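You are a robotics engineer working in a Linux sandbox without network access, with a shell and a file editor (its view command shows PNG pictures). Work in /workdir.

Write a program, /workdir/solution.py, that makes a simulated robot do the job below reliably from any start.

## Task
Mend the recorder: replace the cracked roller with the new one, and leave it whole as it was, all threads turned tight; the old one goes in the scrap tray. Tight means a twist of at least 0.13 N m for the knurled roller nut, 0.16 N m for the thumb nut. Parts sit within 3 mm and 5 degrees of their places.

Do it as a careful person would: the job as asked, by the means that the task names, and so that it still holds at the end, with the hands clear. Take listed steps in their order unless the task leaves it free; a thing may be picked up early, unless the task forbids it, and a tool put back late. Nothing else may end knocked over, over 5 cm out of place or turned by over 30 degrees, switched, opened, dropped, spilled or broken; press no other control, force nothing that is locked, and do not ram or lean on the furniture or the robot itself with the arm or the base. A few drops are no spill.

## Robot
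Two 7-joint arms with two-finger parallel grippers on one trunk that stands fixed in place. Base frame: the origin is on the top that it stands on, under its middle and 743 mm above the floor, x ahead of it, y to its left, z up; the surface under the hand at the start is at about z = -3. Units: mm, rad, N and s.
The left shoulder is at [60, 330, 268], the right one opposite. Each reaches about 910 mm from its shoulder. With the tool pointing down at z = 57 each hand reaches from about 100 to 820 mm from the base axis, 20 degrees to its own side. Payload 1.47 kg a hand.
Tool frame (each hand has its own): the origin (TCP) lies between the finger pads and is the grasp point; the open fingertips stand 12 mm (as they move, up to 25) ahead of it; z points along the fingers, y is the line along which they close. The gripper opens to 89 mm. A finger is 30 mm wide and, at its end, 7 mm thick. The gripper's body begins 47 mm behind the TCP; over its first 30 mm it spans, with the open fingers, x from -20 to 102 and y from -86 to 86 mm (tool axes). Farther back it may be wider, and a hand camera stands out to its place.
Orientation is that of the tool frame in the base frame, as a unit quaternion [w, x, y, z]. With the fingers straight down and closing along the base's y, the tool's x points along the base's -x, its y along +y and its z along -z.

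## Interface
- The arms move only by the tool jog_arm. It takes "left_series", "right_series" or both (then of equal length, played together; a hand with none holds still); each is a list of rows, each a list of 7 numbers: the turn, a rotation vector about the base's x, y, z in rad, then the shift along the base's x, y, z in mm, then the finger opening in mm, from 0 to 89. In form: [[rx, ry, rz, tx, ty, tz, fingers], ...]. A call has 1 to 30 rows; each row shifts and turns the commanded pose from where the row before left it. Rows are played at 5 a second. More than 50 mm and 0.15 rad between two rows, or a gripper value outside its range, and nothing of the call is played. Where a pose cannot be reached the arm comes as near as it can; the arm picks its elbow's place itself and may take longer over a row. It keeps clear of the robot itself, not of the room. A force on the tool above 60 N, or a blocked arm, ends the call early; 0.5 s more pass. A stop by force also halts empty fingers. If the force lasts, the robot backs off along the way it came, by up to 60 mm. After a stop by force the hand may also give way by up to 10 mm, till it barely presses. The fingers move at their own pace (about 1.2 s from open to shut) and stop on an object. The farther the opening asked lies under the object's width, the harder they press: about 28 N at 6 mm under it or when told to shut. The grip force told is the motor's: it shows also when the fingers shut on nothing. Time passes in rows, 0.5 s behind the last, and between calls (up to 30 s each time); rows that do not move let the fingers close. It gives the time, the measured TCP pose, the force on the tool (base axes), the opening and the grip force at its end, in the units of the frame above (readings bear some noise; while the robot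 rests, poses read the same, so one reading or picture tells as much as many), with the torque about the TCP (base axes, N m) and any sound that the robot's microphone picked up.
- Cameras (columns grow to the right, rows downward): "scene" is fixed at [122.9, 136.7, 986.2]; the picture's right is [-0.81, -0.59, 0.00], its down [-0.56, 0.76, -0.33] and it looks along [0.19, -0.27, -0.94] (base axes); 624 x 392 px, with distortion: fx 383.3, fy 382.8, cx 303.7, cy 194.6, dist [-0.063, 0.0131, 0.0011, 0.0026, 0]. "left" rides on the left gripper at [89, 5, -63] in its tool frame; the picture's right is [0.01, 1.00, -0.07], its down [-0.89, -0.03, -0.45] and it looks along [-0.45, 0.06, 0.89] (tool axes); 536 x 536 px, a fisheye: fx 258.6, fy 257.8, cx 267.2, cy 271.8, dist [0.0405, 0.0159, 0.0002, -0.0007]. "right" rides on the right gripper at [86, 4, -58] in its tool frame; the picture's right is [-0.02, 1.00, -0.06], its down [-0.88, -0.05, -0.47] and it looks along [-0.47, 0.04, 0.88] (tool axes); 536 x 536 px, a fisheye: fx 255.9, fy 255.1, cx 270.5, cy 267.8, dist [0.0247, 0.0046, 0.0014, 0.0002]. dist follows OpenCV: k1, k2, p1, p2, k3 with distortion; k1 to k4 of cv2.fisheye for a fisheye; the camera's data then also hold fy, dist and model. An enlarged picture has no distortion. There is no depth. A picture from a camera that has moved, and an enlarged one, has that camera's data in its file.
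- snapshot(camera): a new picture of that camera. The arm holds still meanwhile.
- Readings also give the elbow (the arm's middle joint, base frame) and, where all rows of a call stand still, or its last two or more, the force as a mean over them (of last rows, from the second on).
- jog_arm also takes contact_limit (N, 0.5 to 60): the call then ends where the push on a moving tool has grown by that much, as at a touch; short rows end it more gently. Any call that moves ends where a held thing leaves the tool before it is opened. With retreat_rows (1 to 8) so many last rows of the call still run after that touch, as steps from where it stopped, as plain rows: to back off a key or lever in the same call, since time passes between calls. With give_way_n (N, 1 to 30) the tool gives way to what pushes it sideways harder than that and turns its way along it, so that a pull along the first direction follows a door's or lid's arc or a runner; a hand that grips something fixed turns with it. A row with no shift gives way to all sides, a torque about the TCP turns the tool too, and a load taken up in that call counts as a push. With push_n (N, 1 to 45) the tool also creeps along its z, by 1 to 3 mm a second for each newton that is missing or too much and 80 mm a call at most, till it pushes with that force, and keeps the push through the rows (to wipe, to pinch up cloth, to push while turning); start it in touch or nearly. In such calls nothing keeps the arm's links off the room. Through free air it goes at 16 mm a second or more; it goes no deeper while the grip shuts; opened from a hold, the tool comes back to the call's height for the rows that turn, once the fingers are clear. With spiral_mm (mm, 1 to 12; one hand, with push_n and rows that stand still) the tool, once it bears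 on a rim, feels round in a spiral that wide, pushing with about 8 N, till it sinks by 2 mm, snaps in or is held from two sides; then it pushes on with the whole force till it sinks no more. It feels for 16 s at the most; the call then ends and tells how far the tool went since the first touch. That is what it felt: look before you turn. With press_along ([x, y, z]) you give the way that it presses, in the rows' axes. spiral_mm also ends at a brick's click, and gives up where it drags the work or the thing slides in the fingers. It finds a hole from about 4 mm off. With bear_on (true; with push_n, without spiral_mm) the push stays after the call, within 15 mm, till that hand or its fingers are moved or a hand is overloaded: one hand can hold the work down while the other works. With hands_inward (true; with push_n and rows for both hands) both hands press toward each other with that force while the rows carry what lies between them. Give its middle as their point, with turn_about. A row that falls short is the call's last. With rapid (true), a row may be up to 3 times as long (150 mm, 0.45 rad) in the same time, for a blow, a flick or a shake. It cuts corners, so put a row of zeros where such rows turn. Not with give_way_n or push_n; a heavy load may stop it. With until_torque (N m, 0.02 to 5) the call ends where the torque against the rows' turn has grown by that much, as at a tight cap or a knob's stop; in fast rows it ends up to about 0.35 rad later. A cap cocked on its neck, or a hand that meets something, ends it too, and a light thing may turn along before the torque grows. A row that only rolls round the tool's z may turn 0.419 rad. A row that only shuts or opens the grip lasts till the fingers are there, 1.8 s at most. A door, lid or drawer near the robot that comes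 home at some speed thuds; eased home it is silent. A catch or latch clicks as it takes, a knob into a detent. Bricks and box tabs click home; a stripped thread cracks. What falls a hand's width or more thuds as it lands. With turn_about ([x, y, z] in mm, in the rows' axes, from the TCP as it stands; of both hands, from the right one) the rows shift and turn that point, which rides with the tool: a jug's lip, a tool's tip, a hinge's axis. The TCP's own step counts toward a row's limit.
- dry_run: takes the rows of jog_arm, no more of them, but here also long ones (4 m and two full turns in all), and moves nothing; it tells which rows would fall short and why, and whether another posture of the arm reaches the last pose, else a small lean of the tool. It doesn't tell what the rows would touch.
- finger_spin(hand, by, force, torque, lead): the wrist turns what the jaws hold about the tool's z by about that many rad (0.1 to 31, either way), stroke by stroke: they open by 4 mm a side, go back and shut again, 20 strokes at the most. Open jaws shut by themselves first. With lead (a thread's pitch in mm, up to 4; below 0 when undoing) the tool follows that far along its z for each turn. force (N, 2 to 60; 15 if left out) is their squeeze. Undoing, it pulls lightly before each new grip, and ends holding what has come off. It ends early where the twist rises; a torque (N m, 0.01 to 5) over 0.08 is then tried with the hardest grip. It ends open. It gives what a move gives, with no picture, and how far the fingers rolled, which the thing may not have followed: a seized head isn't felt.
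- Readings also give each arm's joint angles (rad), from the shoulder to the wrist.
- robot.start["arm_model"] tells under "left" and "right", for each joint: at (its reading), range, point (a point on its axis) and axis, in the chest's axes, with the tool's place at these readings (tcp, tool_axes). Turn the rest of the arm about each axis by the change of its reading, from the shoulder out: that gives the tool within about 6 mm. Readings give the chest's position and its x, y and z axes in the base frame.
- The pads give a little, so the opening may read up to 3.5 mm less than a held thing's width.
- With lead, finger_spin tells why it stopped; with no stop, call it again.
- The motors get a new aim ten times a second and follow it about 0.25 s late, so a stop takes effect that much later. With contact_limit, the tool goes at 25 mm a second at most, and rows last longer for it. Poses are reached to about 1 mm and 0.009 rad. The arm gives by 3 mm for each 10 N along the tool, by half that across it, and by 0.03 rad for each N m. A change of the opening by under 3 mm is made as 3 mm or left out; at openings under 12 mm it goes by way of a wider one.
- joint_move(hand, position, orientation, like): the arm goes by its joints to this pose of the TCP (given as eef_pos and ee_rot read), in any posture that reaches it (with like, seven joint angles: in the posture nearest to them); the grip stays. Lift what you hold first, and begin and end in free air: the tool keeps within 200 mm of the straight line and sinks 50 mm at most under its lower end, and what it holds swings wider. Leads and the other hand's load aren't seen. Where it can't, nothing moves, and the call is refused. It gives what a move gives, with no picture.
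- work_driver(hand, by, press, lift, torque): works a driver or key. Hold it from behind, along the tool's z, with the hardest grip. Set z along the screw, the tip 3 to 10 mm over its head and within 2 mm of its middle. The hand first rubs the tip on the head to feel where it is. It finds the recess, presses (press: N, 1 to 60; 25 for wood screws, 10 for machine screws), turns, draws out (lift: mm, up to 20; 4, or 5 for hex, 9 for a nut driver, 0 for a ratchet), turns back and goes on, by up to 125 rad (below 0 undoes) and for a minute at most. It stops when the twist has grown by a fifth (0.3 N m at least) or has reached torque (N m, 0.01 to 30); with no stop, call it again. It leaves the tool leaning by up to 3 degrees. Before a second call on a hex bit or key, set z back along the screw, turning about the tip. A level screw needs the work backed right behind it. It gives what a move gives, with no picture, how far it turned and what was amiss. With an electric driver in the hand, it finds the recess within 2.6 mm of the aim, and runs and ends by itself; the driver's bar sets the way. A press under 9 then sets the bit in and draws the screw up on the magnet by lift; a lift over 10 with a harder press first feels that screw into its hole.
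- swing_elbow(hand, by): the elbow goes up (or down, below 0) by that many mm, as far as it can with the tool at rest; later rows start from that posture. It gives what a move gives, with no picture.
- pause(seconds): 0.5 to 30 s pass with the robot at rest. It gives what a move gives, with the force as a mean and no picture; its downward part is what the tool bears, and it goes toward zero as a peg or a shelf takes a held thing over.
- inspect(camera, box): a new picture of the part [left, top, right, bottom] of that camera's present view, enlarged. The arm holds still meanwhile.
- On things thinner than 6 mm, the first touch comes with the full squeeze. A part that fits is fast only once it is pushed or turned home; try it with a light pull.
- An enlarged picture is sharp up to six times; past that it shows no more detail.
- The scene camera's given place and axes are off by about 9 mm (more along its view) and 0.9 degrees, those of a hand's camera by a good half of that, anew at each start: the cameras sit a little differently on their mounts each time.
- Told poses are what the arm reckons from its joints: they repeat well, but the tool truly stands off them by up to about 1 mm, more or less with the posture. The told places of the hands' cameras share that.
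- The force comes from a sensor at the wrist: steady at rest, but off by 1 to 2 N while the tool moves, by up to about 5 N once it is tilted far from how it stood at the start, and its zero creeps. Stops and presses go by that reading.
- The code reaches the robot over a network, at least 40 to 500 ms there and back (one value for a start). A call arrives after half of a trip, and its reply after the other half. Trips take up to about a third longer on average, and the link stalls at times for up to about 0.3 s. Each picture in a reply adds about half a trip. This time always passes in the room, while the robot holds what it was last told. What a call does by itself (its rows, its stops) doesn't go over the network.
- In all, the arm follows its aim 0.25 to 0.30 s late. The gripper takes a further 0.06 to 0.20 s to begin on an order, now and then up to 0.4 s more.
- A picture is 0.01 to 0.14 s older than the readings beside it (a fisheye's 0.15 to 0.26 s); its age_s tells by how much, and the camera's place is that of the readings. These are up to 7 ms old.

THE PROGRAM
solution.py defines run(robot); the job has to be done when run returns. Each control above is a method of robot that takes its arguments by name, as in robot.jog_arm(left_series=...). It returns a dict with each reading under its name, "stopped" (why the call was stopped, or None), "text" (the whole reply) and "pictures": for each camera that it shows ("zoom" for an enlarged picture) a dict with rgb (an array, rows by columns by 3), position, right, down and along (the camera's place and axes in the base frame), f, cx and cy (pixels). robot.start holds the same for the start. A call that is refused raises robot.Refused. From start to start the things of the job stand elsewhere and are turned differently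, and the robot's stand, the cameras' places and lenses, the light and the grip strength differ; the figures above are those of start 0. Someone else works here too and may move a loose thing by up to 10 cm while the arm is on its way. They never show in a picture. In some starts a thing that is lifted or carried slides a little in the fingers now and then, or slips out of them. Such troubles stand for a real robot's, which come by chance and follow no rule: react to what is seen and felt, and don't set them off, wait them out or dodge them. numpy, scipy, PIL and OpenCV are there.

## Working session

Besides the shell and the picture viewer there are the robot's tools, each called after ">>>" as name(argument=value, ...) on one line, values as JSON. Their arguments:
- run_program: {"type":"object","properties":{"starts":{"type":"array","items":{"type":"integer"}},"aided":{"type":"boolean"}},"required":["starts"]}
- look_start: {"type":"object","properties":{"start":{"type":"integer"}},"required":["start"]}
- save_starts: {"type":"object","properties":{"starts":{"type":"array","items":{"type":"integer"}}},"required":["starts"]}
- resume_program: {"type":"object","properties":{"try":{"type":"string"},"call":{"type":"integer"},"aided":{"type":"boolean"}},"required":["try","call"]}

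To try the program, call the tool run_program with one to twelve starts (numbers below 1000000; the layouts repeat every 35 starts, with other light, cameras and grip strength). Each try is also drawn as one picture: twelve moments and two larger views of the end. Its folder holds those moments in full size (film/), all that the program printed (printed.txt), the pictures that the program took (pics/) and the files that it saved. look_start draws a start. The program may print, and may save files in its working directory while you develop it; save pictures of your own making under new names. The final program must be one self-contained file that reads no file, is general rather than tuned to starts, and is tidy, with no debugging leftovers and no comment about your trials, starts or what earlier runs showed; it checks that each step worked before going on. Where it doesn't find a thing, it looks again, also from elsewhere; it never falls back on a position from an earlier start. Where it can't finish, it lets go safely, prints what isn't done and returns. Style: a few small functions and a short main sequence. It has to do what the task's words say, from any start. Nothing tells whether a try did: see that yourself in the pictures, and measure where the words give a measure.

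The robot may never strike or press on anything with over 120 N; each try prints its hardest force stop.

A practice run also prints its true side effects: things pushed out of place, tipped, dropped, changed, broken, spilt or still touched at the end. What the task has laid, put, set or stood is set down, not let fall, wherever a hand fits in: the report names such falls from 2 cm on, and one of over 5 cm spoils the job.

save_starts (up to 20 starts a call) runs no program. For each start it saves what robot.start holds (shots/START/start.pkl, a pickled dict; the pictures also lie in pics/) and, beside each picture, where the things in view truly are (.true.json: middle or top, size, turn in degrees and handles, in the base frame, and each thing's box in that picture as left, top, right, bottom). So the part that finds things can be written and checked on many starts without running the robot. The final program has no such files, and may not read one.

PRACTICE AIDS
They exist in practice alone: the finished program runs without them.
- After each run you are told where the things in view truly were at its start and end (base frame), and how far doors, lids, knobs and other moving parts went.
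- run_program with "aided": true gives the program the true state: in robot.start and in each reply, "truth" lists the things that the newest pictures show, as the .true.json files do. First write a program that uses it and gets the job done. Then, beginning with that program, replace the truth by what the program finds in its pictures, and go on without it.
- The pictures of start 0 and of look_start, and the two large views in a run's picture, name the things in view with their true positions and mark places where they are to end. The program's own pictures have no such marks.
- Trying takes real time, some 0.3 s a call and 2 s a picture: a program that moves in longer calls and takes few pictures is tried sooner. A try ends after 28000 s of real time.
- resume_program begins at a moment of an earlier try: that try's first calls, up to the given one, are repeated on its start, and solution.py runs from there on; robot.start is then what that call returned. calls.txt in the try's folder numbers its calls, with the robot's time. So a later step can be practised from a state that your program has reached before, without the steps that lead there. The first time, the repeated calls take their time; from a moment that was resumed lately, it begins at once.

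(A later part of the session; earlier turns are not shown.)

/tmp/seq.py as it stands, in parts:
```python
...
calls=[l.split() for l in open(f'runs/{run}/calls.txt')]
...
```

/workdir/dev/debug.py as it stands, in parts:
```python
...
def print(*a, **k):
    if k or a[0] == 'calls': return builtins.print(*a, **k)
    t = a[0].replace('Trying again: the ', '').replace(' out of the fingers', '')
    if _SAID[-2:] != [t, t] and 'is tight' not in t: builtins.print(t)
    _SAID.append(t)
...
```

View /workdir/runs/048_start1010/film.png

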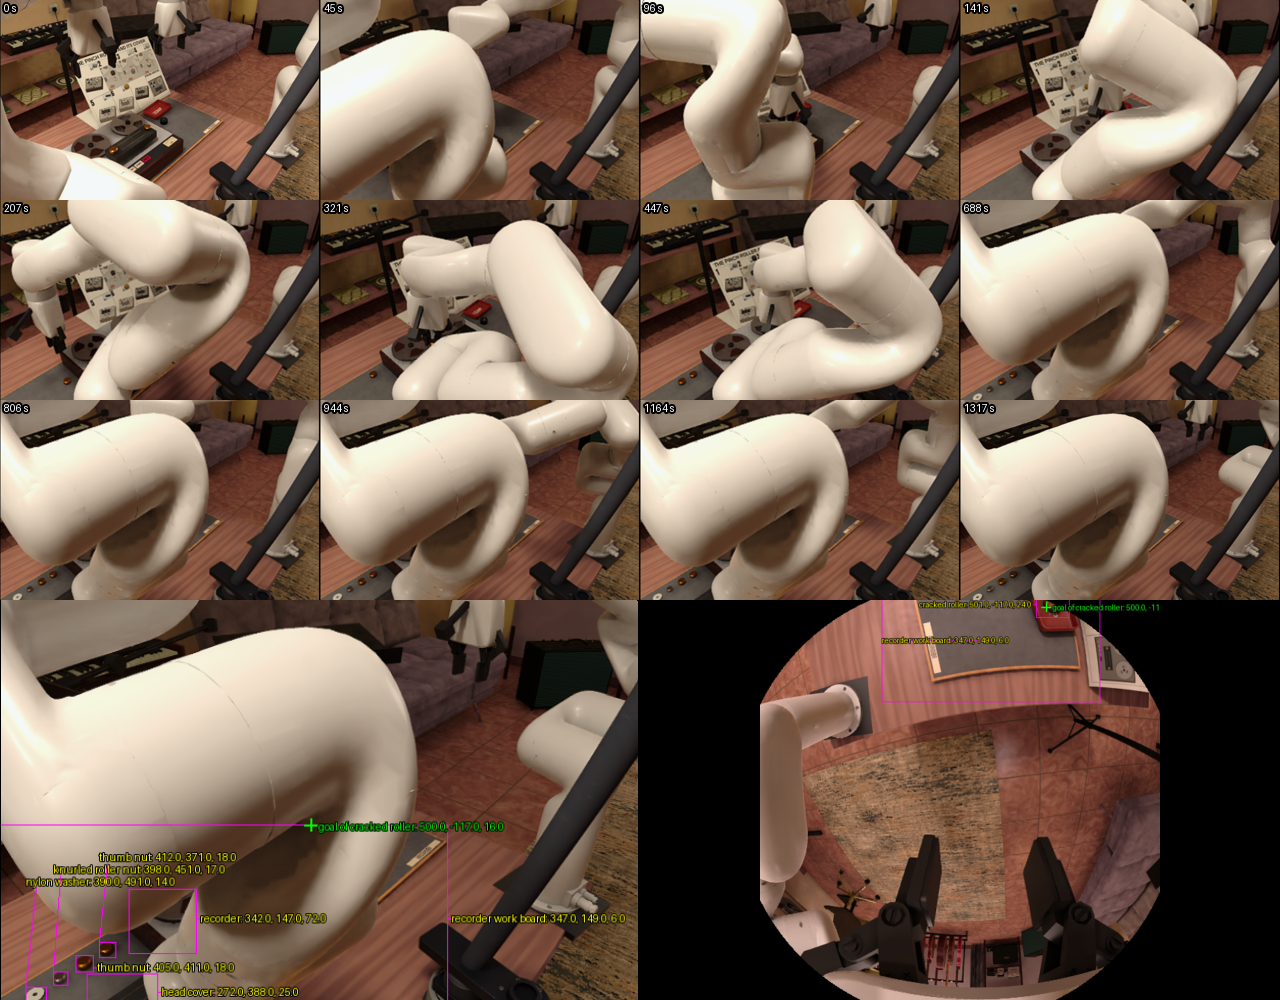

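```bash
cd /workdir && sed -n 372,396p runs/048_start203/log.txt | grep -v TRUE | cut -c1-330; echo; sed -n 436,444p runs/048_start1010/log.txt | cut -c1-300; echo; grep -h -A4 "went since the first touch" runs/0[234]*/log.txt | grep -v -E "TRUE|fit|look " | cut -c1-150 | sed 's/put_on>//; s/look_closely>hover>travel>//' | head -70
```

```text
   fit 46 [294.05  13.99 131.99] d [ 0.06 -0.83 -0.32] ang [80.2 -0.  -0.2] score 0.76
295 565.9 r put_on>settle>move>steer [294.1, 15.2, 137.7] tl [-1  2] j7 -0.452 op 29.9 F [-0.4, 0.1, -0.5] Mz 0.0
296 566.9 r put_on>settle>move>steer [293.0, 15.0, 134.3] tl [-1  2] j7 -0.452 op 29.9 F [0.0, 0.1, -0.6] Mz -0.02
297 567.9 r put_on>settle>move>steer [294.2, 15.1, 134.1] tl [-1  2] j7 -0.454 op 29.9 F [0.2, -0.2, -0.6] Mz -0.01
298 568.9 r put_on>settle>move>steer [294.1, 15.1, 134.2] tl [-1  2] j7 -0.454 op 29.9 F [0.2, -0.1, -0.6] Mz -0.01
299 put_on>check_hold>spot>best_fit>scout>look [142, 266, 335, 424] (536, 536)
   fit 47 [294.04  13.96 122.63] d [-0.24 -0.89 -1.08] ang [80.4  0.   0. ] score 0.76
300 put_on>check_hold>spot>best_fit>scout>look [142, 266, 335, 424] (536, 536)
   fit 48 [294.03  14.   122.66] d [-0.24 -0.85 -1.05] ang [80.4  0.  -0.1] score 0.76
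301 572.4 r put_on>slide_home>feel [294.0, 15.1, 122.5] tl [-1  2] j7 -0.459 op 29.9 F [-0.1, 0.0, -0.4] Mz -0.01 stopped in row 9 (right hand): the force on the tool changed by as much as was asked; the commanded pose now l
302 575.2 r put_on>slide_home [293.9, 15.2, 109.5] tl [-1  2] j7 -0.466 op 29.9 F [0.0, 0.0, -0.5] Mz -0.01
303 593.2 r put_on>slide_home [293.5, 14.7, 102.2] tl [6 5] j7 -0.487 op 29.9 F [1.4, 3.3, 9.4] Mz -0.03 the right tool went since the first touch: [-0.5, -0.6, 0.1]
304 594.8 r put_on>release>grip [293.4, 14.6, 102.1] tl [6 5] j7 -0.487 op 40.0 F [-0.1, 0.2, -0.5] Mz -0.01
305 595.8 r put_on>look_closely>hover>travel>move>steer [290.6, 10.9, 130.3] tl [ -9 -14] j7 -0.478 op 40.0 F [-0.1, 0.1, -0.7] Mz -0.01
TROUBLE the right hand did not get to [293.  15. 127.]
306 596.9 r put_on>take_off>pick_up>seize>locate>look_closely>hover>travel>move>steer [289.6, 8.5, 134.3] tl [ -8 -12] j7 -0.476 op 40.0 F [0.0, 0.3, -0.6] Mz -0.02
307 597.9 r put_on>take_off>pick_up>seize>locate>look_closely>hover>travel>move>steer [293.5, 13.5, 135.5] tl [-7 -4] j7 -0.464 op 40.0 F [0.0, 0.1, -0.2] Mz -0.02
308 put_on>take_off>pick_up>seize>locate>look_closely>spot>best_fit>scout>look [174, 236, 311, 364] (536, 536)
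   fit 49 [293.61  14.45  90.62] d [-0.28 -0.19 -0.69] ang [80.4  0.   0. ] score 0.85
309 600.5 r put_on>take_off>pick_up>seize>settle>move>steer [293.2, 14.0, 103.3] tl [ 1 -4] j7 -0.464 op 40.0 F [0.0, 0.2, -0.1] Mz 0.0
310 601.5 r put_on>take_off>pick_up>seize>settle>move>steer [294.2, 15.1, 101.3] tl [ 1 -4] j7 -0.466 op 40.0 F [-0.2, 0.0, -0.1] Mz 0.0
311 602.5 r put_on>take_off>pick_up>seize>settle>move>steer [294.2, 15.1, 101.5] tl [ 1 -4] j7 -0.466 op 40.0 F [-0.1, 0.0, -0.2] Mz 0.0
312 603.5 r put_on>take_off>pick_up>seize>settle>move>steer [292.9, 15.1, 102.4] tl [ 1 -4] j7 -0.463 op 40.0 F [-0.1, 0.1, -0.3] Mz 0.0

351 606.9 r put_on>pick_up>seize>straddle>touch>feel [419.2, -88.9, 36.2] tl [ 2 -2] j7 -2.311 op 40.4 F [0.2, 0.0, 0.7] Mz -0.02 stopped in row 6 (right hand): the force on the tool changed by as much as was asked; the commanded pose now l
352 607.7 r put_on>pick_up>seize>straddle>move>steer [418.2, -88.1, 39.4] tl [ 2 -2] j7 -2.311 op 40.4 F [-0.3, 0.0, 0.1] Mz -0.01
353 609.0 r put_on>pick_up>seize>grasp>grip [419.1, -88.9, 39.0] tl [-6  4] j7 -2.328 op 31.2 F [0.1, -0.1, 0.3] Mz -0.01
354 610.0 r put_on>pick_up>feel [418.4, -88.9, 44.4] tl [-6  4] j7 -2.332 op 31.2 F [0.0, 0.3, 0.1] Mz -0.01
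355 611.5 r put_on>travel>move>steer [418.7, -89.2, 180.0] tl [-6  3] j7 -2.403 op 31.2 F [-0.2, 0.1, -0.3] Mz -0.01
356 614.1 r put_on>travel>move>steer [298.2, 108.1, 179.8] tl [ 2 -1] j7 -0.616 op 26.4 F [-0.2, -0.1, -0.1] Mz -0.02
TROUBLE the new roller slipped out of the fingers
357 615.4 r put_on>take_off>pick_up>seize>locate>look_closely>hover>travel>move>steer [297.8, 107.9, 145.5] tl [3 0] j7 -0.593 op 40.0 F [-0.3, 0.2, 0.1] Mz 0.0
358 put_on>take_off>pick_up>seize>locate>look_closely>spot>best_fit>scout>look [229, 218, 370, 353] (536, 536)

311 595.6 l slide_home [292.4, 47.5, 132.9] tl [3 0] j7 1.67 op 29.2 F [0.5, 0.4, 1.3] Mz 0.01 the left tool went since the first touch: [-0.8,
312 596.8 l release>grip [292.5, 47.4, 132.9] tl [3 0] j7 1.67 op 37.9 F [0.5, 0.0, 0.3] Mz 0.01
313 597.7 l move>steer [292.2, 47.8, 164.6] tl [ 4 -2] j7 1.686 op 37.9 F [0.8, 0.2, 0.0] Mz 0.0
314 598.7 l move>steer [292.1, 46.8, 165.2] tl [3 0] j7 1.689 op 37.9 F [0.8, 0.0, 0.3] Mz 0.0
--
350 718.0 l slide_home [303.9, -13.2, 127.2] tl [ 4 -5] j7 2.297 op 28.3 F [-0.2, -0.7, 0.9] Mz -0.01 the left tool went since the first touch:
351 719.5 l release>grip [303.9, -13.1, 127.1] tl [ 4 -5] j7 2.297 op 37.6 F [0.0, -0.1, -0.1] Mz -0.01
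352 721.3 l move>steer [304.3, -12.3, 158.6] tl [ 1 -2] j7 2.222 op 37.6 F [0.4, 0.0, 0.1] Mz 0.0
353 722.4 l move>steer [303.7, -13.4, 159.4] tl [ 1 -2] j7 2.225 op 37.6 F [0.1, 0.0, 0.0] Mz 0.0
--
323 554.1 l slide_home [251.9, 0.2, 128.8] tl [-7 -1] j7 1.785 op 28.4 F [0.5, -0.2, 1.1] Mz -0.01 the left tool went since the first touch: [0
324 555.3 l release>grip [251.9, 0.2, 128.8] tl [-7 -1] j7 1.785 op 37.3 F [0.9, -0.3, 0.2] Mz -0.01
325 556.1 l move>steer [251.6, 0.8, 161.5] tl [ 1 -4] j7 1.81 op 37.3 F [0.8, -0.5, 0.2] Mz -0.01
326 556.9 l move>steer [251.6, -1.6, 161.1] tl [ 1 -1] j7 1.813 op 37.3 F [0.8, -0.1, 0.1] Mz -0.01
--
300 629.5 r slide_home [293.3, 72.2, 107.2] tl [3 3] j7 -0.613 op 32.3 F [0.3, -0.8, 0.4] Mz -0.01 the right tool went since the first touch: [
301 631.0 r release>grip [293.3, 72.2, 107.1] tl [3 3] j7 -0.613 op 42.9 F [0.3, -0.8, -0.1] Mz -0.01
302 632.2 r move>steer [293.1, 72.1, 143.1] tl [2 6] j7 -0.641 op 42.9 F [0.1, -1.0, -0.1] Mz -0.01
303 633.3 r move>steer [293.3, 72.4, 143.1] tl [3 3] j7 -0.641 op 42.9 F [0.3, -1.0, -0.2] Mz -0.02
--
320 620.3 l slide_home [315.0, 60.4, 119.7] tl [0 0] j7 1.958 op 28.0 F [-0.1, 0.3, 0.3] Mz 0.0 the left tool went since the first touch: [-1.2
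321 621.6 l release>grip [315.0, 60.5, 119.6] tl [0 0] j7 1.958 op 36.8 F [-0.3, 0.3, -0.4] Mz 0.0
322 622.5 l move>steer [314.6, 60.7, 150.7] tl [3 0] j7 1.951 op 36.8 F [-0.6, 0.3, -0.2] Mz 0.01
323 623.5 l move>steer [316.2, 59.2, 149.5] tl [0 3] j7 1.955 op 36.8 F [-0.5, 0.4, -0.2] Mz 0.01
--
300 570.3 r slide_home [271.9, 71.9, 107.3] tl [ 1 -4] j7 -0.468 op 30.8 F [0.1, -0.1, -0.1] Mz 0.02 the right tool went since the first touch:
301 571.4 r release>grip [271.9, 71.8, 107.3] tl [ 1 -4] j7 -0.468 op 40.0 F [0.1, 0.1, -0.8] Mz 0.01
302 572.3 r move>steer [271.9, 71.1, 141.5] tl [ 4 -2] j7 -0.44 op 40.0 F [0.4, 0.2, -0.1] Mz 0.0
303 573.2 r move>steer [272.6, 71.8, 141.2] tl [ 1 -4] j7 -0.435 op 40.0 F [0.2, 0.2, -0.5] Mz 0.0
--
467 827.7 l slide_home [275.0, 101.6, 124.8] tl [-1 -1] j7 1.618 op 52.4 F [-0.4, 0.2, 0.3] Mz 0.0 the left tool went since the first touch: [0
468 829.0 l release>grip [275.1, 101.5, 124.7] tl [-1 -1] j7 1.618 op 66.4 F [-0.5, -0.1, 0.0] Mz 0.0
469 829.8 l move>steer [275.3, 101.1, 164.8] tl [ 0 -3] j7 1.644 op 66.4 F [-0.5, 0.1, 0.1] Mz 0.0
470 830.7 l move>steer [274.3, 100.2, 164.6] tl [-1 -1] j7 1.646 op 66.4 F [-0.5, 0.0, -0.2] Mz -0.01
--
289 514.6 r slide_home [292.8, 15.7, 103.5] tl [5 4] j7 -0.468 op 30.9 F [0.6, 0.1, 1.0] Mz 0.01 the right tool went since the first touch: [-0
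290 515.9 r release>grip [292.7, 15.6, 103.4] tl [5 4] j7 -0.469 op 40.1 F [0.5, 0.1, 0.3] Mz 0.01
291 516.8 r move>steer [292.6, 15.4, 137.0] tl [4 1] j7 -0.431 op 40.1 F [0.2, 0.4, -0.2] Mz 0.0
292 517.6 r move>steer [293.7, 16.8, 137.5] tl [3 0] j7 -0.435 op 40.1 F [0.4, 0.1, 0.3] Mz 0.01
--
320 570.5 l slide_home [291.8, 18.2, 117.2] tl [17 -7] j7 2.049 op 25.8 F [-0.2, 0.1, 0.7] Mz 0.0 the left tool went since the first touch: [-1
321 571.6 l release>grip [291.8, 18.2, 117.1] tl [17 -7] j7 2.049 op 35.4 F [-0.4, 0.4, 0.2] Mz 0.0
322 572.6 l move>steer [291.9, 17.8, 149.4] tl [ 4 -5] j7 2.016 op 35.4 F [-0.2, 0.0, 0.0] Mz 0.0
323 573.5 l move>steer [292.9, 17.9, 149.4] tl [ 4 -5] j7 2.016 op 35.4 F [-0.1, 0.1, 0.2] Mz -0.01
--
458 818.6 l slide_home [291.0, 137.9, 128.6] tl [-3  0] j7 1.742 op 53.2 F [0.7, 0.9, -0.5] Mz 0.0 the left tool went since the first touch: [-
459 820.0 l release>grip [291.1, 137.9, 128.6] tl [0 0] j7 1.742 op 67.2 F [0.8, 1.0, -0.5] Mz 0.01
460 820.9 l move>steer [291.1, 138.0, 168.7] tl [ 2 -1] j7 1.766 op 67.2 F [0.8, 0.8, -0.8] Mz -0.01
461 821.9 l move>steer [290.6, 138.4, 168.3] tl [0 0] j7 1.766 op 67.2 F [0.8, 0.8, -0.6] Mz 0.0
--
391 723.1 l slide_home [270.9, 72.5, 111.7] tl [0 0] j7 1.546 op 25.3 F [-0.2, 0.2, 0.6] Mz 0.01 the left tool went since the first touch: [-0.
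392 724.5 l release>grip [270.9, 72.5, 111.7] tl [0 0] j7 1.546 op 33.9 F [-0.3, 0.0, 0.4] Mz 0.01
393 725.6 l move>steer [271.2, 72.6, 142.9] tl [3 0] j7 1.569 op 33.9 F [-0.3, 0.1, 0.2] Mz 0.01
394 726.5 l move>steer [271.1, 72.6, 142.7] tl [0 0] j7 1.569 op 33.9 F [-0.1, 0.1, 0.0] Mz 0.01
--
444 781.8 r slide_home [309.5, 2.2, 105.6] tl [14 14] j7 -0.602 op 31.3 F [0.4, -0.4, 0.7] Mz 0.02 the right tool went since the first touch: [
445 783.1 r release>grip [309.5, 2.2, 105.6] tl [14 14] j7 -0.602 op 41.2 F [0.6, -0.1, -0.1] Mz 0.02
446 783.9 r move>steer [309.5, 2.3, 143.3] tl [0 3] j7 -0.585 op 41.2 F [0.6, -0.4, 0.4] Mz 0.01
447 784.7 r move>steer [310.2, 3.4, 142.2] tl [-3  0] j7 -0.586 op 41.2 F [0.7, -0.4, 0.1] Mz 0.01
--
349 605.1 l slide_home [269.8, -8.3, 122.9] tl [0 0] j7 1.937 op 26.7 F [0.3, 0.1, 0.7] Mz 0.01 the left tool went since the first touch: [-0.8
350 606.2 l release>grip [269.8, -8.3, 122.8] tl [0 0] j7 1.937 op 35.6 F [-0.1, 0.2, 0.1] Mz 0.01
351 607.2 l move>steer [269.9, -8.6, 155.3] tl [3 0] j7 1.955 op 35.6 F [-0.1, 0.2, -0.4] Mz 0.0
352 608.0 l move>steer [270.6, -7.9, 155.3] tl [0 0] j7 1.96 op 35.6 F [0.1, 0.1, -0.2] Mz 0.0
--
325 651.2 r slide_home [297.6, -54.8, 111.2] tl [-2  6] j7 -0.51 op 32.8 F [0.2, 0.8, 0.9] Mz 0.01 the right tool went since the first touch: [
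326 652.5 r release>grip [297.6, -54.8, 111.1] tl [-2  6] j7 -0.51 op 42.0 F [0.6, 0.2, 0.2] Mz 0.0
327 653.7 r move>steer [297.3, -54.4, 148.3] tl [3 0] j7 -0.508 op 42.0 F [1.1, 0.7, -0.3] Mz 0.0
328 654.7 r move>steer [297.7, -53.1, 148.2] tl [ 4 -2] j7 -0.506 op 42.0 F [0.5, 0.4, -0.3] Mz 0.0
--
```

```bash
cd /workdir && cp dev/main.py solution.py && cmp solution.py dev/main_v9.py && grep -c "practice harness" solution.py; sed -n '/^def tighten/,/^def slide_home/p' solution.py
```

```text
0
def tighten(nut):
    """Turn a nut on in small steps till it bears well over the twist asked; tells the most that it bore.

    Fingertips that rub on what lies under the nut would read as a twist too, so it counts only while they are clear.
    """
    hand, most = nut.hand, 0
    release(nut)
    hand.aim, nut.pose[2] = hand.tcp, max(nut.pose[2], nut.seat[2] + PITCH)
    idle = regrip(nut, SWEEP)
    for count in range(24):
        stroke(nut, -0.05)
        if hand.point[2] > nut.seat[2] - nut.spare / 3:
            most = max(most, hand.twist - idle)
        if most >= 1.45 * nut.twist:
            break
    return most


def screw_down(nut):
    """Run a started nut down to its seat and turn it tight."""
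    for count in range(24):
        nut.pose[2] = max(nut.pose[2], nut.seat[2] + PITCH / 2)
        regrip(nut, SWEEP)
        rate = 0.4 if nut.pose[2] > nut.seat[2] + 3 else 0.2
        if stroke(nut, -SWEEP - nut.hand.wrist, rate=rate, until_torque=0.06):
            twist = tighten(nut)
            if twist > 1.15 * nut.twist:
                print(f"The {nut.name} is tight at {twist:.2f} N m.")
                return
    release(nut)
    raise Trouble(f"the {nut.name} does not get tight")


def slide_home(part):
```

>>> run_program(starts=[242,243,244,245,246,247,248,249,250,251,252,253])

```text
start 242: the program ran to its end; ended at 1202 s after 625 calls; force stops 0; side effects: none; picture: runs/049_start242/film.png
truly, at the start (base frame, mm): new roller middle [355.0, -182.0, 19.0], turned 163.0 degrees; head cover middle [295.0, 65.0, 110.0], turned -97.0 degrees; thumb nut middle [303.0, 135.0, 130.0], turned -97.0 degrees; thumb nut middle [286.0, -6.0, 130.0], turned -97.0 degrees; scrap tray top [418.0, -251.0, 14.0], turned 93.0 degrees; recorder middle [345.0, 59.0, 71.0], turned -97.0 degrees; leaflet middle [583.0, -222.0, 132.0], turned -97.0 degrees; recorder work board middle [350.0, 58.0, 5.0], turned -97.0 degrees; scrap tray middle [418.0, -251.0, 21.0], turned 93.0 degrees
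truly, at the end (base frame, mm): new roller middle [291.0, 35.0, 88.0], turned 73.0 degrees; head cover middle [294.0, 63.0, 110.0], turned -97.0 degrees; thumb nut middle [303.0, 134.0, 130.0], turned -58.0 degrees; thumb nut middle [286.0, -6.0, 130.0], turned -39.0 degrees; cracked roller middle [419.0, -252.0, 22.0], turned -7.0 degrees; scrap tray top [418.0, -251.0, 14.0], turned 93.0 degrees; scrap tray middle [418.0, -251.0, 21.0], turned 93.0 degrees; leaflet middle [583.0, -222.0, 132.0], turned -97.0 degrees; music stand desk middle [716.0, -620.0, 261.0], turned to 0.0 degrees (shut 0.0, open 55.0); snare drum second tension screw middle [388.0, 620.0, -37.0], turned to -0.0 degrees (shut 0.0, open 360.0)
truly, parts that move: music stand desk turns from 0 (shut) to 55 (open) degrees: 0 at the start, 0 to 0 on the way, 0 at the end; snare drum second tension screw turns from 0 (shut) to 360 (open) degrees: -0 at the start, -0 to -0 on the way, -0 at the end; snare drum third tension screw turns from 0 (shut) to 360 (open) degrees: -0 at the start, -0 to -0 on the way, -0 at the end; snare drum fourth tension screw turns from 0 (shut) to 360 (open) degrees: -0 at the start, -0 to -0 on the way, -0 at the end
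The roller nut is tight at 0.22 N m.
The left thumb nut is tight at 0.29 N m.
The right thumb nut is tight at 0.24 N m.
The recorder is mended.

start 243: the program ran to its end; ended at 1143 s after 635 calls; force stops 0; side effects: none; picture: runs/049_start243/film.png
truly, at the start (base frame, mm): new roller middle [341.0, -179.0, 14.0], turned 167.0 degrees; head cover middle [304.0, 76.0, 102.0], turned -101.0 degrees; thumb nut middle [317.0, 143.0, 122.0], turned -101.0 degrees; thumb nut middle [291.0, 8.0, 122.0], turned -101.0 degrees; scrap tray top [402.0, -230.0, 10.0], turned -101.0 degrees; recorder middle [352.0, 66.0, 64.0], turned -101.0 degrees; scrap tray middle [402.0, -230.0, 17.0], turned -101.0 degrees; leaflet middle [570.0, -230.0, 126.0], turned -101.0 degrees; recorder work board middle [357.0, 65.0, 0.0], turned -101.0 degrees
truly, at the end (base frame, mm): new roller middle [296.0, 44.0, 81.0], turned 88.0 degrees; head cover middle [302.0, 71.0, 102.0], turned -100.0 degrees; thumb nut middle [314.0, 140.0, 122.0], turned -174.0 degrees; thumb nut middle [289.0, 5.0, 122.0], turned 180.0 degrees; cracked roller middle [403.0, -232.0, 18.0], turned 0.0 degrees; scrap tray top [402.0, -230.0, 10.0], turned -101.0 degrees; scrap tray middle [402.0, -230.0, 17.0], turned -101.0 degrees; leaflet middle [570.0, -230.0, 126.0], turned -101.0 degrees; music stand desk middle [675.0, -637.0, 256.0], turned to 0.0 degrees (shut 0.0, open 55.0)
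truly, parts that move: music stand desk turns from 0 (shut) to 55 (open) degrees: 0 at the start, 0 to 0 on the way, 0 at the end; snare drum second tension screw turns from 0 (shut) to 360 (open) degrees: -0 at the start, -0 to -0 on the way, -0 at the end; snare drum third tension screw turns from 0 (shut) to 360 (open) degrees: -0 at the start, -0 to -0 on the way, -0 at the end
Trying again: the cracked roller slipped out of the fingers.
Trying again: the right hand did not get to [299.  47. 250.].
The roller nut is tight at 0.23 N m.
The left thumb nut is tight at 0.24 N m.
The right thumb nut is tight at 0.27 N m.
The recorder is mended.

start 244: the program ran to its end; ended at 1315 s after 642 calls; force stops 0; side effects: none; picture: runs/049_start244/film.png
truly, at the start (base frame, mm): new roller middle [434.0, -67.0, 11.0], turned -90.0 degrees; head cover middle [300.0, 134.0, 107.0], turned -80.0 degrees; thumb nut middle [287.0, 207.0, 128.0], turned -80.0 degrees; thumb nut middle [313.0, 60.0, 128.0], turned -80.0 degrees; scrap tray top [515.0, -151.0, 6.0], turned 116.0 degrees; scrap tray middle [515.0, -151.0, 13.0], turned 116.0 degrees; recorder middle [353.0, 143.0, 66.0], turned -80.0 degrees; leaflet middle [661.0, -58.0, 123.0], turned -80.0 degrees; recorder work board middle [358.0, 144.0, -4.0], turned -80.0 degrees
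truly, at the end (base frame, mm): new roller middle [306.0, 103.0, 84.0], turned 68.0 degrees; head cover middle [300.0, 133.0, 107.0], turned -80.0 degrees; thumb nut middle [288.0, 208.0, 128.0], turned 52.0 degrees; thumb nut middle [313.0, 61.0, 128.0], turned 136.0 degrees; cracked roller middle [517.0, -150.0, 15.0], turned 9.0 degrees; scrap tray top [515.0, -151.0, 6.0], turned 116.0 degrees; recorder middle [353.0, 143.0, 66.0], turned -80.0 degrees; recorder work board middle [358.0, 144.0, -4.0], turned -80.0 degrees; scrap tray middle [515.0, -151.0, 13.0], turned 116.0 degrees
truly, parts that move: snare drum third tension screw turns from 0 (shut) to 360 (open) degrees: -0 at the start, -0 to -0 on the way, -0 at the end; snare drum second tension screw turns from 0 (shut) to 360 (open) degrees: -0 at the start, -0 to -0 on the way, -0 at the end; snare drum fourth tension screw turns from 0 (shut) to 360 (open) degrees: -0 at the start, -0 to -0 on the way, -0 at the end; music stand desk turns from 0 (shut) to 55 (open) degrees: 0 at the start, 0 to 0 on the way, 0 at the end
The roller nut is tight at 0.21 N m.
The left thumb nut is tight at 0.24 N m.
The right thumb nut is tight at 0.24 N m.
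The recorder is mended.

start 245: the program ran to its end; ended at 1457 s after 698 calls; force stops 0; side effects: none; picture: runs/049_start245/film.png
truly, at the start (base frame, mm): new roller middle [386.0, -210.0, 17.0], turned -66.0 degrees; head cover middle [311.0, 34.0, 110.0], turned -92.0 degrees; thumb nut middle [314.0, 106.0, 131.0], turned -92.0 degrees; thumb nut middle [308.0, -39.0, 131.0], turned -92.0 degrees; scrap tray top [435.0, -278.0, 12.0], turned 72.0 degrees; recorder middle [364.0, 32.0, 70.0], turned -92.0 degrees; scrap tray middle [435.0, -278.0, 19.0], turned 72.0 degrees; leaflet middle [622.0, -230.0, 130.0], turned -92.0 degrees; recorder work board middle [368.0, 31.0, 3.0], turned -92.0 degrees
truly, at the end (base frame, mm): new roller middle [310.0, 3.0, 88.0], turned 24.0 degrees; head cover middle [311.0, 32.0, 110.0], turned -92.0 degrees; thumb nut middle [314.0, 106.0, 131.0], turned -23.0 degrees; thumb nut middle [308.0, -39.0, 131.0], turned 152.0 degrees; cracked roller middle [437.0, -277.0, 21.0], turned -33.0 degrees; scrap tray top [435.0, -278.0, 12.0], turned 72.0 degrees; scrap tray middle [435.0, -278.0, 19.0], turned 72.0 degrees; leaflet middle [622.0, -230.0, 130.0], turned -92.0 degrees; snare drum second tension screw middle [363.0, 595.0, -39.0], turned to -0.0 degrees (shut 0.0, open 360.0)
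truly, parts that move: snare drum second tension screw turns from 0 (shut) to 360 (open) degrees: -0 at the start, -0 to -0 on the way, -0 at the end; snare drum third tension screw turns from 0 (shut) to 360 (open) degrees: -0 at the start, -0 to -0 on the way, -0 at the end; snare drum fourth tension screw turns from 0 (shut) to 360 (open) degrees: -0 at the start, -0 to -0 on the way, -0 at the end; music stand desk turns from 0 (shut) to 55 (open) degrees: 0 at the start, 0 to 0 on the way, 0 at the end
The roller nut is tight at 0.20 N m.
Trying again: the left thumb nut slipped out of the fingers.
The left thumb nut is tight at 0.25 N m.
The right thumb nut is tight at 0.26 N m.
The recorder is mended.

start 246: the program ran to its end; ended at 1186 s after 667 calls; force stops 0; side effects: none; picture: runs/049_start246/film.png
truly, at the start (base frame, mm): new roller middle [377.0, -108.0, 13.0], turned 46.0 degrees; head cover middle [254.0, 126.0, 112.0], turned -87.0 degrees; thumb nut middle [251.0, 202.0, 134.0], turned -87.0 degrees; thumb nut middle [258.0, 49.0, 134.0], turned -87.0 degrees; scrap tray top [388.0, -189.0, 8.0], turned -166.0 degrees; recorder middle [310.0, 128.0, 70.0], turned -87.0 degrees; leaflet middle [590.0, -109.0, 125.0], turned -87.0 degrees; scrap tray middle [388.0, -189.0, 16.0], turned -166.0 degrees; recorder work board middle [314.0, 128.0, -2.0], turned -87.0 degrees
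truly, at the end (base frame, mm): new roller middle [255.0, 91.0, 89.0], turned -154.0 degrees; head cover middle [255.0, 123.0, 112.0], turned -88.0 degrees; thumb nut middle [250.0, 200.0, 134.0], turned 163.0 degrees; thumb nut middle [257.0, 47.0, 134.0], turned -27.0 degrees; cracked roller middle [390.0, -190.0, 17.0], turned -87.0 degrees; scrap tray top [388.0, -189.0, 8.0], turned -166.0 degrees; scrap tray middle [388.0, -189.0, 16.0], turned -166.0 degrees; recorder middle [309.0, 126.0, 70.0], turned -87.0 degrees; recorder work board middle [314.0, 128.0, -2.0], turned -87.0 degrees; music stand desk middle [787.0, -481.0, 254.0], turned to 0.0 degrees (shut 0.0, open 55.0)
truly, parts that move: music stand desk turns from 0 (shut) to 55 (open) degrees: 0 at the start, 0 to 0 on the way, 0 at the end; snare drum third tension screw turns from 0 (shut) to 360 (open) degrees: -0 at the start, -0 to -0 on the way, -0 at the end; snare drum second tension screw turns from 0 (shut) to 360 (open) degrees: -0 at the start, -0 to -0 on the way, -0 at the end; snare drum fourth tension screw turns from 0 (shut) to 360 (open) degrees: -0 at the start, -0 to -0 on the way, -0 at the end
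The roller nut is tight at 0.20 N m.
The left thumb nut is tight at 0.25 N m.
The right thumb nut is tight at 0.27 N m.
The recorder is mended.

start 247: the program ran to its end; ended at 1366 s after 796 calls; force stops 0; side effects: none; picture: runs/049_start247/film.png
truly, at the start (base frame, mm): new roller middle [374.0, -147.0, 18.0], turned -171.0 degrees; head cover middle [306.0, 98.0, 107.0], turned -97.0 degrees; thumb nut middle [314.0, 167.0, 127.0], turned -97.0 degrees; thumb nut middle [298.0, 29.0, 127.0], turned -97.0 degrees; scrap tray top [426.0, -200.0, 13.0], turned -113.0 degrees; scrap tray middle [426.0, -200.0, 20.0], turned -113.0 degrees; leaflet middle [595.0, -187.0, 131.0], turned -97.0 degrees; recorder middle [356.0, 92.0, 69.0], turned -97.0 degrees; recorder work board middle [361.0, 91.0, 4.0], turned -97.0 degrees
truly, at the end (base frame, mm): new roller middle [303.0, 69.0, 86.0], turned 108.0 degrees; head cover middle [306.0, 99.0, 107.0], turned -96.0 degrees; thumb nut middle [314.0, 167.0, 127.0], turned 143.0 degrees; thumb nut middle [298.0, 29.0, 127.0], turned 170.0 degrees; cracked roller middle [428.0, -202.0, 22.0], turned -17.0 degrees; scrap tray top [426.0, -200.0, 13.0], turned -113.0 degrees; scrap tray middle [426.0, -200.0, 20.0], turned -113.0 degrees; leaflet middle [595.0, -187.0, 131.0], turned -97.0 degrees; music stand desk middle [729.0, -585.0, 260.0], turned to 0.0 degrees (shut 0.0, open 55.0); recorder middle [356.0, 92.0, 69.0], turned -97.0 degrees
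truly, parts that move: music stand desk turns from 0 (shut) to 55 (open) degrees: 0 at the start, 0 to 0 on the way, 0 at the end; snare drum second tension screw turns from 0 (shut) to 360 (open) degrees: -0 at the start, -0 to -0 on the way, -0 at the end; snare drum third tension screw turns from 0 (shut) to 360 (open) degrees: -0 at the start, -0 to -0 on the way, -0 at the end
Trying again: the roller nut slipped out of the fingers.
Trying again: the roller nut slipped out of the fingers.
Trying again: the roller nut slipped out of the fingers.
Trying again: the roller nut slipped out of the fingers.
The roller nut is tight at 0.19 N m.
The left thumb nut is tight at 0.26 N m.
The right thumb nut is tight at 0.28 N m.
The recorder is mended.

start 248: the program ran to its end; ended at 1143 s after 656 calls; force stops 0; side effects: none; picture: runs/049_start248/film.png
truly, at the start (base frame, mm): new roller middle [436.0, -57.0, 15.0], turned -4.0 degrees; head cover middle [295.0, 141.0, 111.0], turned -79.0 degrees; thumb nut middle [281.0, 213.0, 131.0], turned -79.0 degrees; thumb nut middle [309.0, 68.0, 131.0], turned -79.0 degrees; scrap tray top [508.0, -127.0, 10.0], turned 111.0 degrees; recorder middle [347.0, 150.0, 70.0], turned -79.0 degrees; recorder work board middle [352.0, 151.0, 1.0], turned -79.0 degrees; scrap tray middle [508.0, -127.0, 17.0], turned 111.0 degrees
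truly, at the end (base frame, mm): new roller middle [300.0, 110.0, 88.0], turned 166.0 degrees; head cover middle [295.0, 140.0, 111.0], turned -79.0 degrees; thumb nut middle [281.0, 213.0, 131.0], turned 101.0 degrees; thumb nut middle [308.0, 68.0, 131.0], turned 2.0 degrees; cracked roller middle [511.0, -127.0, 19.0], turned 11.0 degrees; scrap tray top [508.0, -127.0, 10.0], turned 111.0 degrees; recorder middle [347.0, 150.0, 70.0], turned -79.0 degrees; recorder work board middle [352.0, 151.0, 1.0], turned -79.0 degrees
truly, parts that move: snare drum third tension screw turns from 0 (shut) to 360 (open) degrees: 0 at the start, 0 to 0 on the way, 0 at the end; snare drum second tension screw turns from 0 (shut) to 360 (open) degrees: 0 at the start, 0 to 0 on the way, 0 at the end; snare drum fourth tension screw turns from 0 (shut) to 360 (open) degrees: 0 at the start, 0 to 0 on the way, 0 at the end; music stand desk turns from 0 (shut) to 55 (open) degrees: 0 at the start, 0 to 0 on the way, 0 at the end
The roller nut is tight at 0.20 N m.
The left thumb nut is tight at 0.28 N m.
Trying again: the right thumb nut slipped out of the fingers.
The right thumb nut is tight at 0.29 N m.
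The recorder is mended.

start 249: the program ran to its end; ended at 1195 s after 641 calls; force stops 0; side effects: none; picture: runs/049_start249/film.png
truly, at the start (base frame, mm): new roller middle [383.0, -87.0, 16.0], turned -36.0 degrees; head cover middle [266.0, 135.0, 107.0], turned -82.0 degrees; thumb nut middle [256.0, 205.0, 127.0], turned -82.0 degrees; thumb nut middle [276.0, 65.0, 127.0], turned -82.0 degrees; scrap tray top [471.0, -134.0, 12.0], turned 90.0 degrees; scrap tray middle [471.0, -134.0, 19.0], turned 90.0 degrees; leaflet middle [619.0, -66.0, 129.0], turned -82.0 degrees; recorder middle [317.0, 142.0, 68.0], turned -82.0 degrees; recorder work board middle [321.0, 143.0, 2.0], turned -82.0 degrees
truly, at the end (base frame, mm): new roller middle [271.0, 105.0, 85.0], turned -125.0 degrees; head cover middle [267.0, 135.0, 107.0], turned -82.0 degrees; thumb nut middle [257.0, 205.0, 127.0], turned -163.0 degrees; thumb nut middle [277.0, 65.0, 127.0], turned -43.0 degrees; cracked roller middle [472.0, -133.0, 20.0], turned 8.0 degrees; scrap tray top [471.0, -134.0, 12.0], turned 90.0 degrees; recorder middle [317.0, 142.0, 68.0], turned -82.0 degrees; recorder work board middle [322.0, 143.0, 2.0], turned -82.0 degrees; scrap tray middle [471.0, -134.0, 19.0], turned 90.0 degrees
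truly, parts that move: snare drum third tension screw turns from 0 (shut) to 360 (open) degrees: -0 at the start, -0 to -0 on the way, -0 at the end; snare drum second tension screw turns from 0 (shut) to 360 (open) degrees: -0 at the start, -0 to -0 on the way, -0 at the end; snare drum fourth tension screw turns from 0 (shut) to 360 (open) degrees: -0 at the start, -0 to -0 on the way, -0 at the end; music stand desk turns from 0 (shut) to 55 (open) degrees: 0 at the start, 0 to 0 on the way, 0 at the end
The roller nut is tight at 0.23 N m.
The left thumb nut is tight at 0.25 N m.
The right thumb nut is tight at 0.26 N m.
The recorder is mended.

start 250: the program ran to its end; ended at 1264 s after 779 calls; force stops 0; side effects: none; picture: runs/049_start250/film.png
truly, at the start (base frame, mm): new roller middle [414.0, -147.0, 18.0], turned 76.0 degrees; head cover middle [294.0, 86.0, 111.0], turned -82.0 degrees; thumb nut middle [284.0, 157.0, 131.0], turned -82.0 degrees; thumb nut middle [304.0, 14.0, 131.0], turned -82.0 degrees; scrap tray top [483.0, -170.0, 14.0], turned -80.0 degrees; scrap tray middle [483.0, -170.0, 21.0], turned -80.0 degrees; recorder middle [346.0, 93.0, 71.0], turned -82.0 degrees; leaflet middle [647.0, -118.0, 131.0], turned -82.0 degrees; recorder work board middle [351.0, 94.0, 4.0], turned -82.0 degrees
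truly, at the end (base frame, mm): new roller middle [297.0, 54.0, 89.0], turned -14.0 degrees; head cover middle [293.0, 84.0, 111.0], turned -82.0 degrees; thumb nut middle [283.0, 156.0, 132.0], turned 135.0 degrees; thumb nut middle [303.0, 13.0, 132.0], turned -148.0 degrees; cracked roller middle [484.0, -171.0, 22.0], turned -2.0 degrees; scrap tray top [483.0, -170.0, 14.0], turned -80.0 degrees; scrap tray middle [483.0, -170.0, 21.0], turned -80.0 degrees; recorder middle [345.0, 91.0, 71.0], turned -82.0 degrees
truly, parts that move: snare drum third tension screw turns from 0 (shut) to 360 (open) degrees: 0 at the start, 0 to 0 on the way, 0 at the end; snare drum second tension screw turns from 0 (shut) to 360 (open) degrees: 0 at the start, 0 to 0 on the way, 0 at the end; snare drum fourth tension screw turns from 0 (shut) to 360 (open) degrees: 0 at the start, 0 to 0 on the way, 0 at the end; snare drum first tension screw turns from 0 (shut) to 360 (open) degrees: 0 at the start, 0 to 0 on the way, 0 at the end
The roller nut is tight at 0.19 N m.
The left thumb nut is tight at 0.25 N m.
The right thumb nut is tight at 0.24 N m.
The recorder is mended.

start 251: the program ran to its end; ended at 1333 s after 651 calls; force stops 0; side effects: none; picture: runs/049_start251/film.png
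truly, at the start (base frame, mm): new roller middle [354.0, -210.0, 12.0], turned 87.0 degrees; head cover middle [313.0, 49.0, 101.0], turned -102.0 degrees; thumb nut middle [328.0, 116.0, 120.0], turned -102.0 degrees; thumb nut middle [299.0, -18.0, 120.0], turned -102.0 degrees; scrap tray top [411.0, -261.0, 8.0], turned 78.0 degrees; recorder middle [362.0, 38.0, 62.0], turned -102.0 degrees; scrap tray middle [411.0, -261.0, 14.0], turned 78.0 degrees; leaflet middle [573.0, -263.0, 125.0], turned -102.0 degrees; recorder work board middle [366.0, 37.0, -2.0], turned -102.0 degrees
truly, at the end (base frame, mm): new roller middle [307.0, 19.0, 80.0], turned -2.0 degrees; head cover middle [313.0, 46.0, 101.0], turned -102.0 degrees; thumb nut middle [327.0, 114.0, 120.0], turned 9.0 degrees; thumb nut middle [298.0, -20.0, 120.0], turned -19.0 degrees; cracked roller middle [411.0, -261.0, 16.0], turned -18.0 degrees; scrap tray top [411.0, -261.0, 8.0], turned 78.0 degrees; scrap tray middle [411.0, -261.0, 14.0], turned 78.0 degrees; leaflet middle [573.0, -263.0, 125.0], turned -102.0 degrees; music stand desk middle [668.0, -672.0, 254.0], turned to 0.0 degrees (shut 0.0, open 55.0); snare drum second tension screw middle [456.0, 594.0, -44.0], turned to 0.0 degrees (shut 0.0, open 360.0)
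truly, parts that move: music stand desk turns from 0 (shut) to 55 (open) degrees: 0 at the start, 0 to 0 on the way, 0 at the end; snare drum second tension screw turns from 0 (shut) to 360 (open) degrees: 0 at the start, 0 to 0 on the way, 0 at the end; snare drum third tension screw turns from 0 (shut) to 360 (open) degrees: 0 at the start, 0 to 0 on the way, 0 at the end
The roller nut is tight at 0.25 N m.
The left thumb nut is tight at 0.29 N m.
The right thumb nut is tight at 0.24 N m.
The recorder is mended.

start 252: the program ran to its end; ended at 1517 s after 860 calls; force stops 0; side effects: none; picture: runs/049_start252/film.png
truly, at the start (base frame, mm): new roller middle [414.0, -138.0, 20.0], turned -75.0 degrees; head cover middle [283.0, 101.0, 118.0], turned -81.0 degrees; thumb nut middle [270.0, 176.0, 139.0], turned -81.0 degrees; thumb nut middle [295.0, 27.0, 139.0], turned -81.0 degrees; scrap tray top [487.0, -167.0, 16.0], turned 98.0 degrees; recorder middle [337.0, 110.0, 76.0], turned -81.0 degrees; scrap tray middle [487.0, -167.0, 23.0], turned 98.0 degrees; recorder work board middle [342.0, 111.0, 6.0], turned -81.0 degrees; leaflet middle [644.0, -92.0, 133.0], turned -81.0 degrees
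truly, at the end (base frame, mm): new roller middle [289.0, 70.0, 95.0], turned -155.0 degrees; head cover middle [283.0, 102.0, 118.0], turned -81.0 degrees; thumb nut middle [271.0, 176.0, 139.0], turned 105.0 degrees; thumb nut middle [296.0, 27.0, 139.0], turned -175.0 degrees; cracked roller middle [488.0, -167.0, 25.0], turned 0.0 degrees; scrap tray top [487.0, -167.0, 16.0], turned 98.0 degrees; recorder middle [337.0, 110.0, 76.0], turned -81.0 degrees; scrap tray middle [487.0, -167.0, 23.0], turned 98.0 degrees; recorder work board middle [342.0, 111.0, 6.0], turned -81.0 degrees
truly, parts that move: snare drum third tension screw turns from 0 (shut) to 360 (open) degrees: -0 at the start, -0 to -0 on the way, -0 at the end; snare drum second tension screw turns from 0 (shut) to 360 (open) degrees: -0 at the start, -0 to -0 on the way, -0 at the end; snare drum fourth tension screw turns from 0 (shut) to 360 (open) degrees: -0 at the start, -0 to -0 on the way, -0 at the end; music stand desk turns from 0 (shut) to 55 (open) degrees: 0 at the start, 0 to 0 on the way, 0 at the end
The roller nut is tight at 0.19 N m.
The left thumb nut is tight at 0.30 N m.
The right thumb nut is tight at 0.31 N m.
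The recorder is mended.

start 253: the program ran to its end; ended at 1229 s after 708 calls; force stops 0; side effects: none; picture: runs/049_start253/film.png
truly, at the start (base frame, mm): new roller middle [422.0, -81.0, 21.0], turned -118.0 degrees; head cover middle [285.0, 125.0, 121.0], turned -78.0 degrees; thumb nut middle [269.0, 201.0, 142.0], turned -78.0 degrees; thumb nut middle [302.0, 49.0, 142.0], turned -78.0 degrees; scrap tray top [427.0, -171.0, 15.0], turned -75.0 degrees; recorder middle [340.0, 137.0, 78.0], turned -78.0 degrees; scrap tray middle [427.0, -171.0, 23.0], turned -75.0 degrees; recorder work board middle [345.0, 138.0, 5.0], turned -78.0 degrees; leaflet middle [657.0, -49.0, 132.0], turned -78.0 degrees
truly, at the end (base frame, mm): new roller middle [293.0, 93.0, 97.0], turned 61.0 degrees; head cover middle [286.0, 125.0, 121.0], turned -78.0 degrees; thumb nut middle [269.0, 201.0, 142.0], turned -9.0 degrees; thumb nut middle [302.0, 49.0, 142.0], turned -21.0 degrees; cracked roller middle [429.0, -171.0, 25.0], turned -157.0 degrees; scrap tray top [428.0, -171.0, 15.0], turned -75.0 degrees; recorder middle [340.0, 137.0, 78.0], turned -78.0 degrees; scrap tray middle [428.0, -171.0, 23.0], turned -75.0 degrees; recorder work board middle [345.0, 138.0, 5.0], turned -78.0 degrees
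truly, parts that move: snare drum third tension screw turns from 0 (shut) to 360 (open) degrees: 0 at the start, 0 to 0 on the way, 0 at the end; snare drum second tension screw turns from 0 (shut) to 360 (open) degrees: 0 at the start, 0 to 0 on the way, 0 at the end; snare drum fourth tension screw turns from 0 (shut) to 360 (open) degrees: 0 at the start, 0 to 0 on the way, 0 at the end; snare drum first tension screw turns from 0 (shut) to 360 (open) degrees: 0 at the start, 0 to 0 on the way, 0 at the end
Trying again: the right thumb nut slipped out of the fingers.
Trying again: the right thumb nut had to be turned over.
Trying again: the right thumb nut had to be turned over.
The roller nut is tight at 0.25 N m.
The left thumb nut is tight at 0.26 N m.
The right thumb nut is tight at 0.29 N m.
The recorder is mended.
```

```bash
cd /workdir; cat dev/seq.py; python3 - <<'EOF'
import glob
for d in sorted(glob.glob('runs/049_*')):
    rows = [l.split() for l in open(d + '/calls.txt')]
    gaps, last = [], 0
    for r in rows:
        if r[3] == 'inspect':
            if int(r[0]) - last > 22: gaps.append((last, int(r[0]) - last))
            last = int(r[0])
    print(d[5:], sum(r[3] == 'inspect' for r in rows), gaps)
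EOF
```

```text
import sys,glob,cv2,numpy as np,json
run,a,b=sys.argv[1],int(sys.argv[2]),int(sys.argv[3])
calls=[l.split() for l in open(f'runs/{run}/calls.txt')]
ins=[int(c[0]) for c in calls if c[3]=='inspect']
pics=sorted(glob.glob(f'runs/{run}/pics/*_zoom.png'),key=lambda p:int(p.split('/')[-1].split('_')[0]))
print(len(ins),len(pics)); ims=[]
for n,p in zip(ins,pics):
    if a<=n<=b:
        im=cv2.resize(cv2.imread(p),(250,250)); im=(255*(im/255)**.7).astype(np.uint8); j=json.load(open(p[:-4]+'.json'))
        cv2.putText(im,f"{n} z{j['position'][2]:.0f}",(3,18),0,.6,(0,255,255),2); ims.append(im)
while len(ims)%6: ims.append(ims[0]*0)
cv2.imwrite('dev/m.png',np.vstack([np.hstack(ims[i:i+6]) for i in range(0,len(ims),6)]))
049_start242 110 [(51, 41), (95, 39), (156, 42), (375, 43), (516, 35), (586, 34)]
049_start243 114 [(51, 43), (97, 42), (163, 42), (395, 44), (514, 43), (598, 32)]
049_start244 116 [(51, 46), (100, 42), (166, 42), (401, 45), (533, 39), (601, 36)]
049_start245 122 [(51, 57), (111, 51), (187, 50), (394, 50), (547, 40), (648, 45)]
049_start246 107 [(51, 51), (105, 54), (182, 37), (388, 64), (533, 46), (619, 43)]
049_start247 114 [(52, 42), (97, 47), (172, 35), (207, 32), (239, 34), (273, 34), (307, 53), (518, 43), (647, 37), (735, 56)]
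049_start248 120 [(51, 44), (98, 43), (171, 41), (385, 40), (502, 38), (615, 36)]
049_start249 110 [(52, 42), (97, 47), (174, 37), (383, 39), (511, 38), (593, 43)]
049_start250 110 [(52, 47), (102, 50), (176, 57), (392, 105), (596, 49), (677, 97)]
049_start251 103 [(51, 56), (110, 54), (188, 49), (408, 39), (518, 46), (603, 43)]
049_start252 101 [(51, 57), (111, 54), (189, 47), (402, 68), (552, 135), (720, 135)]
049_start253 123 [(51, 41), (180, 43), (248, 49), (466, 49), (591, 39), (666, 37)]
```

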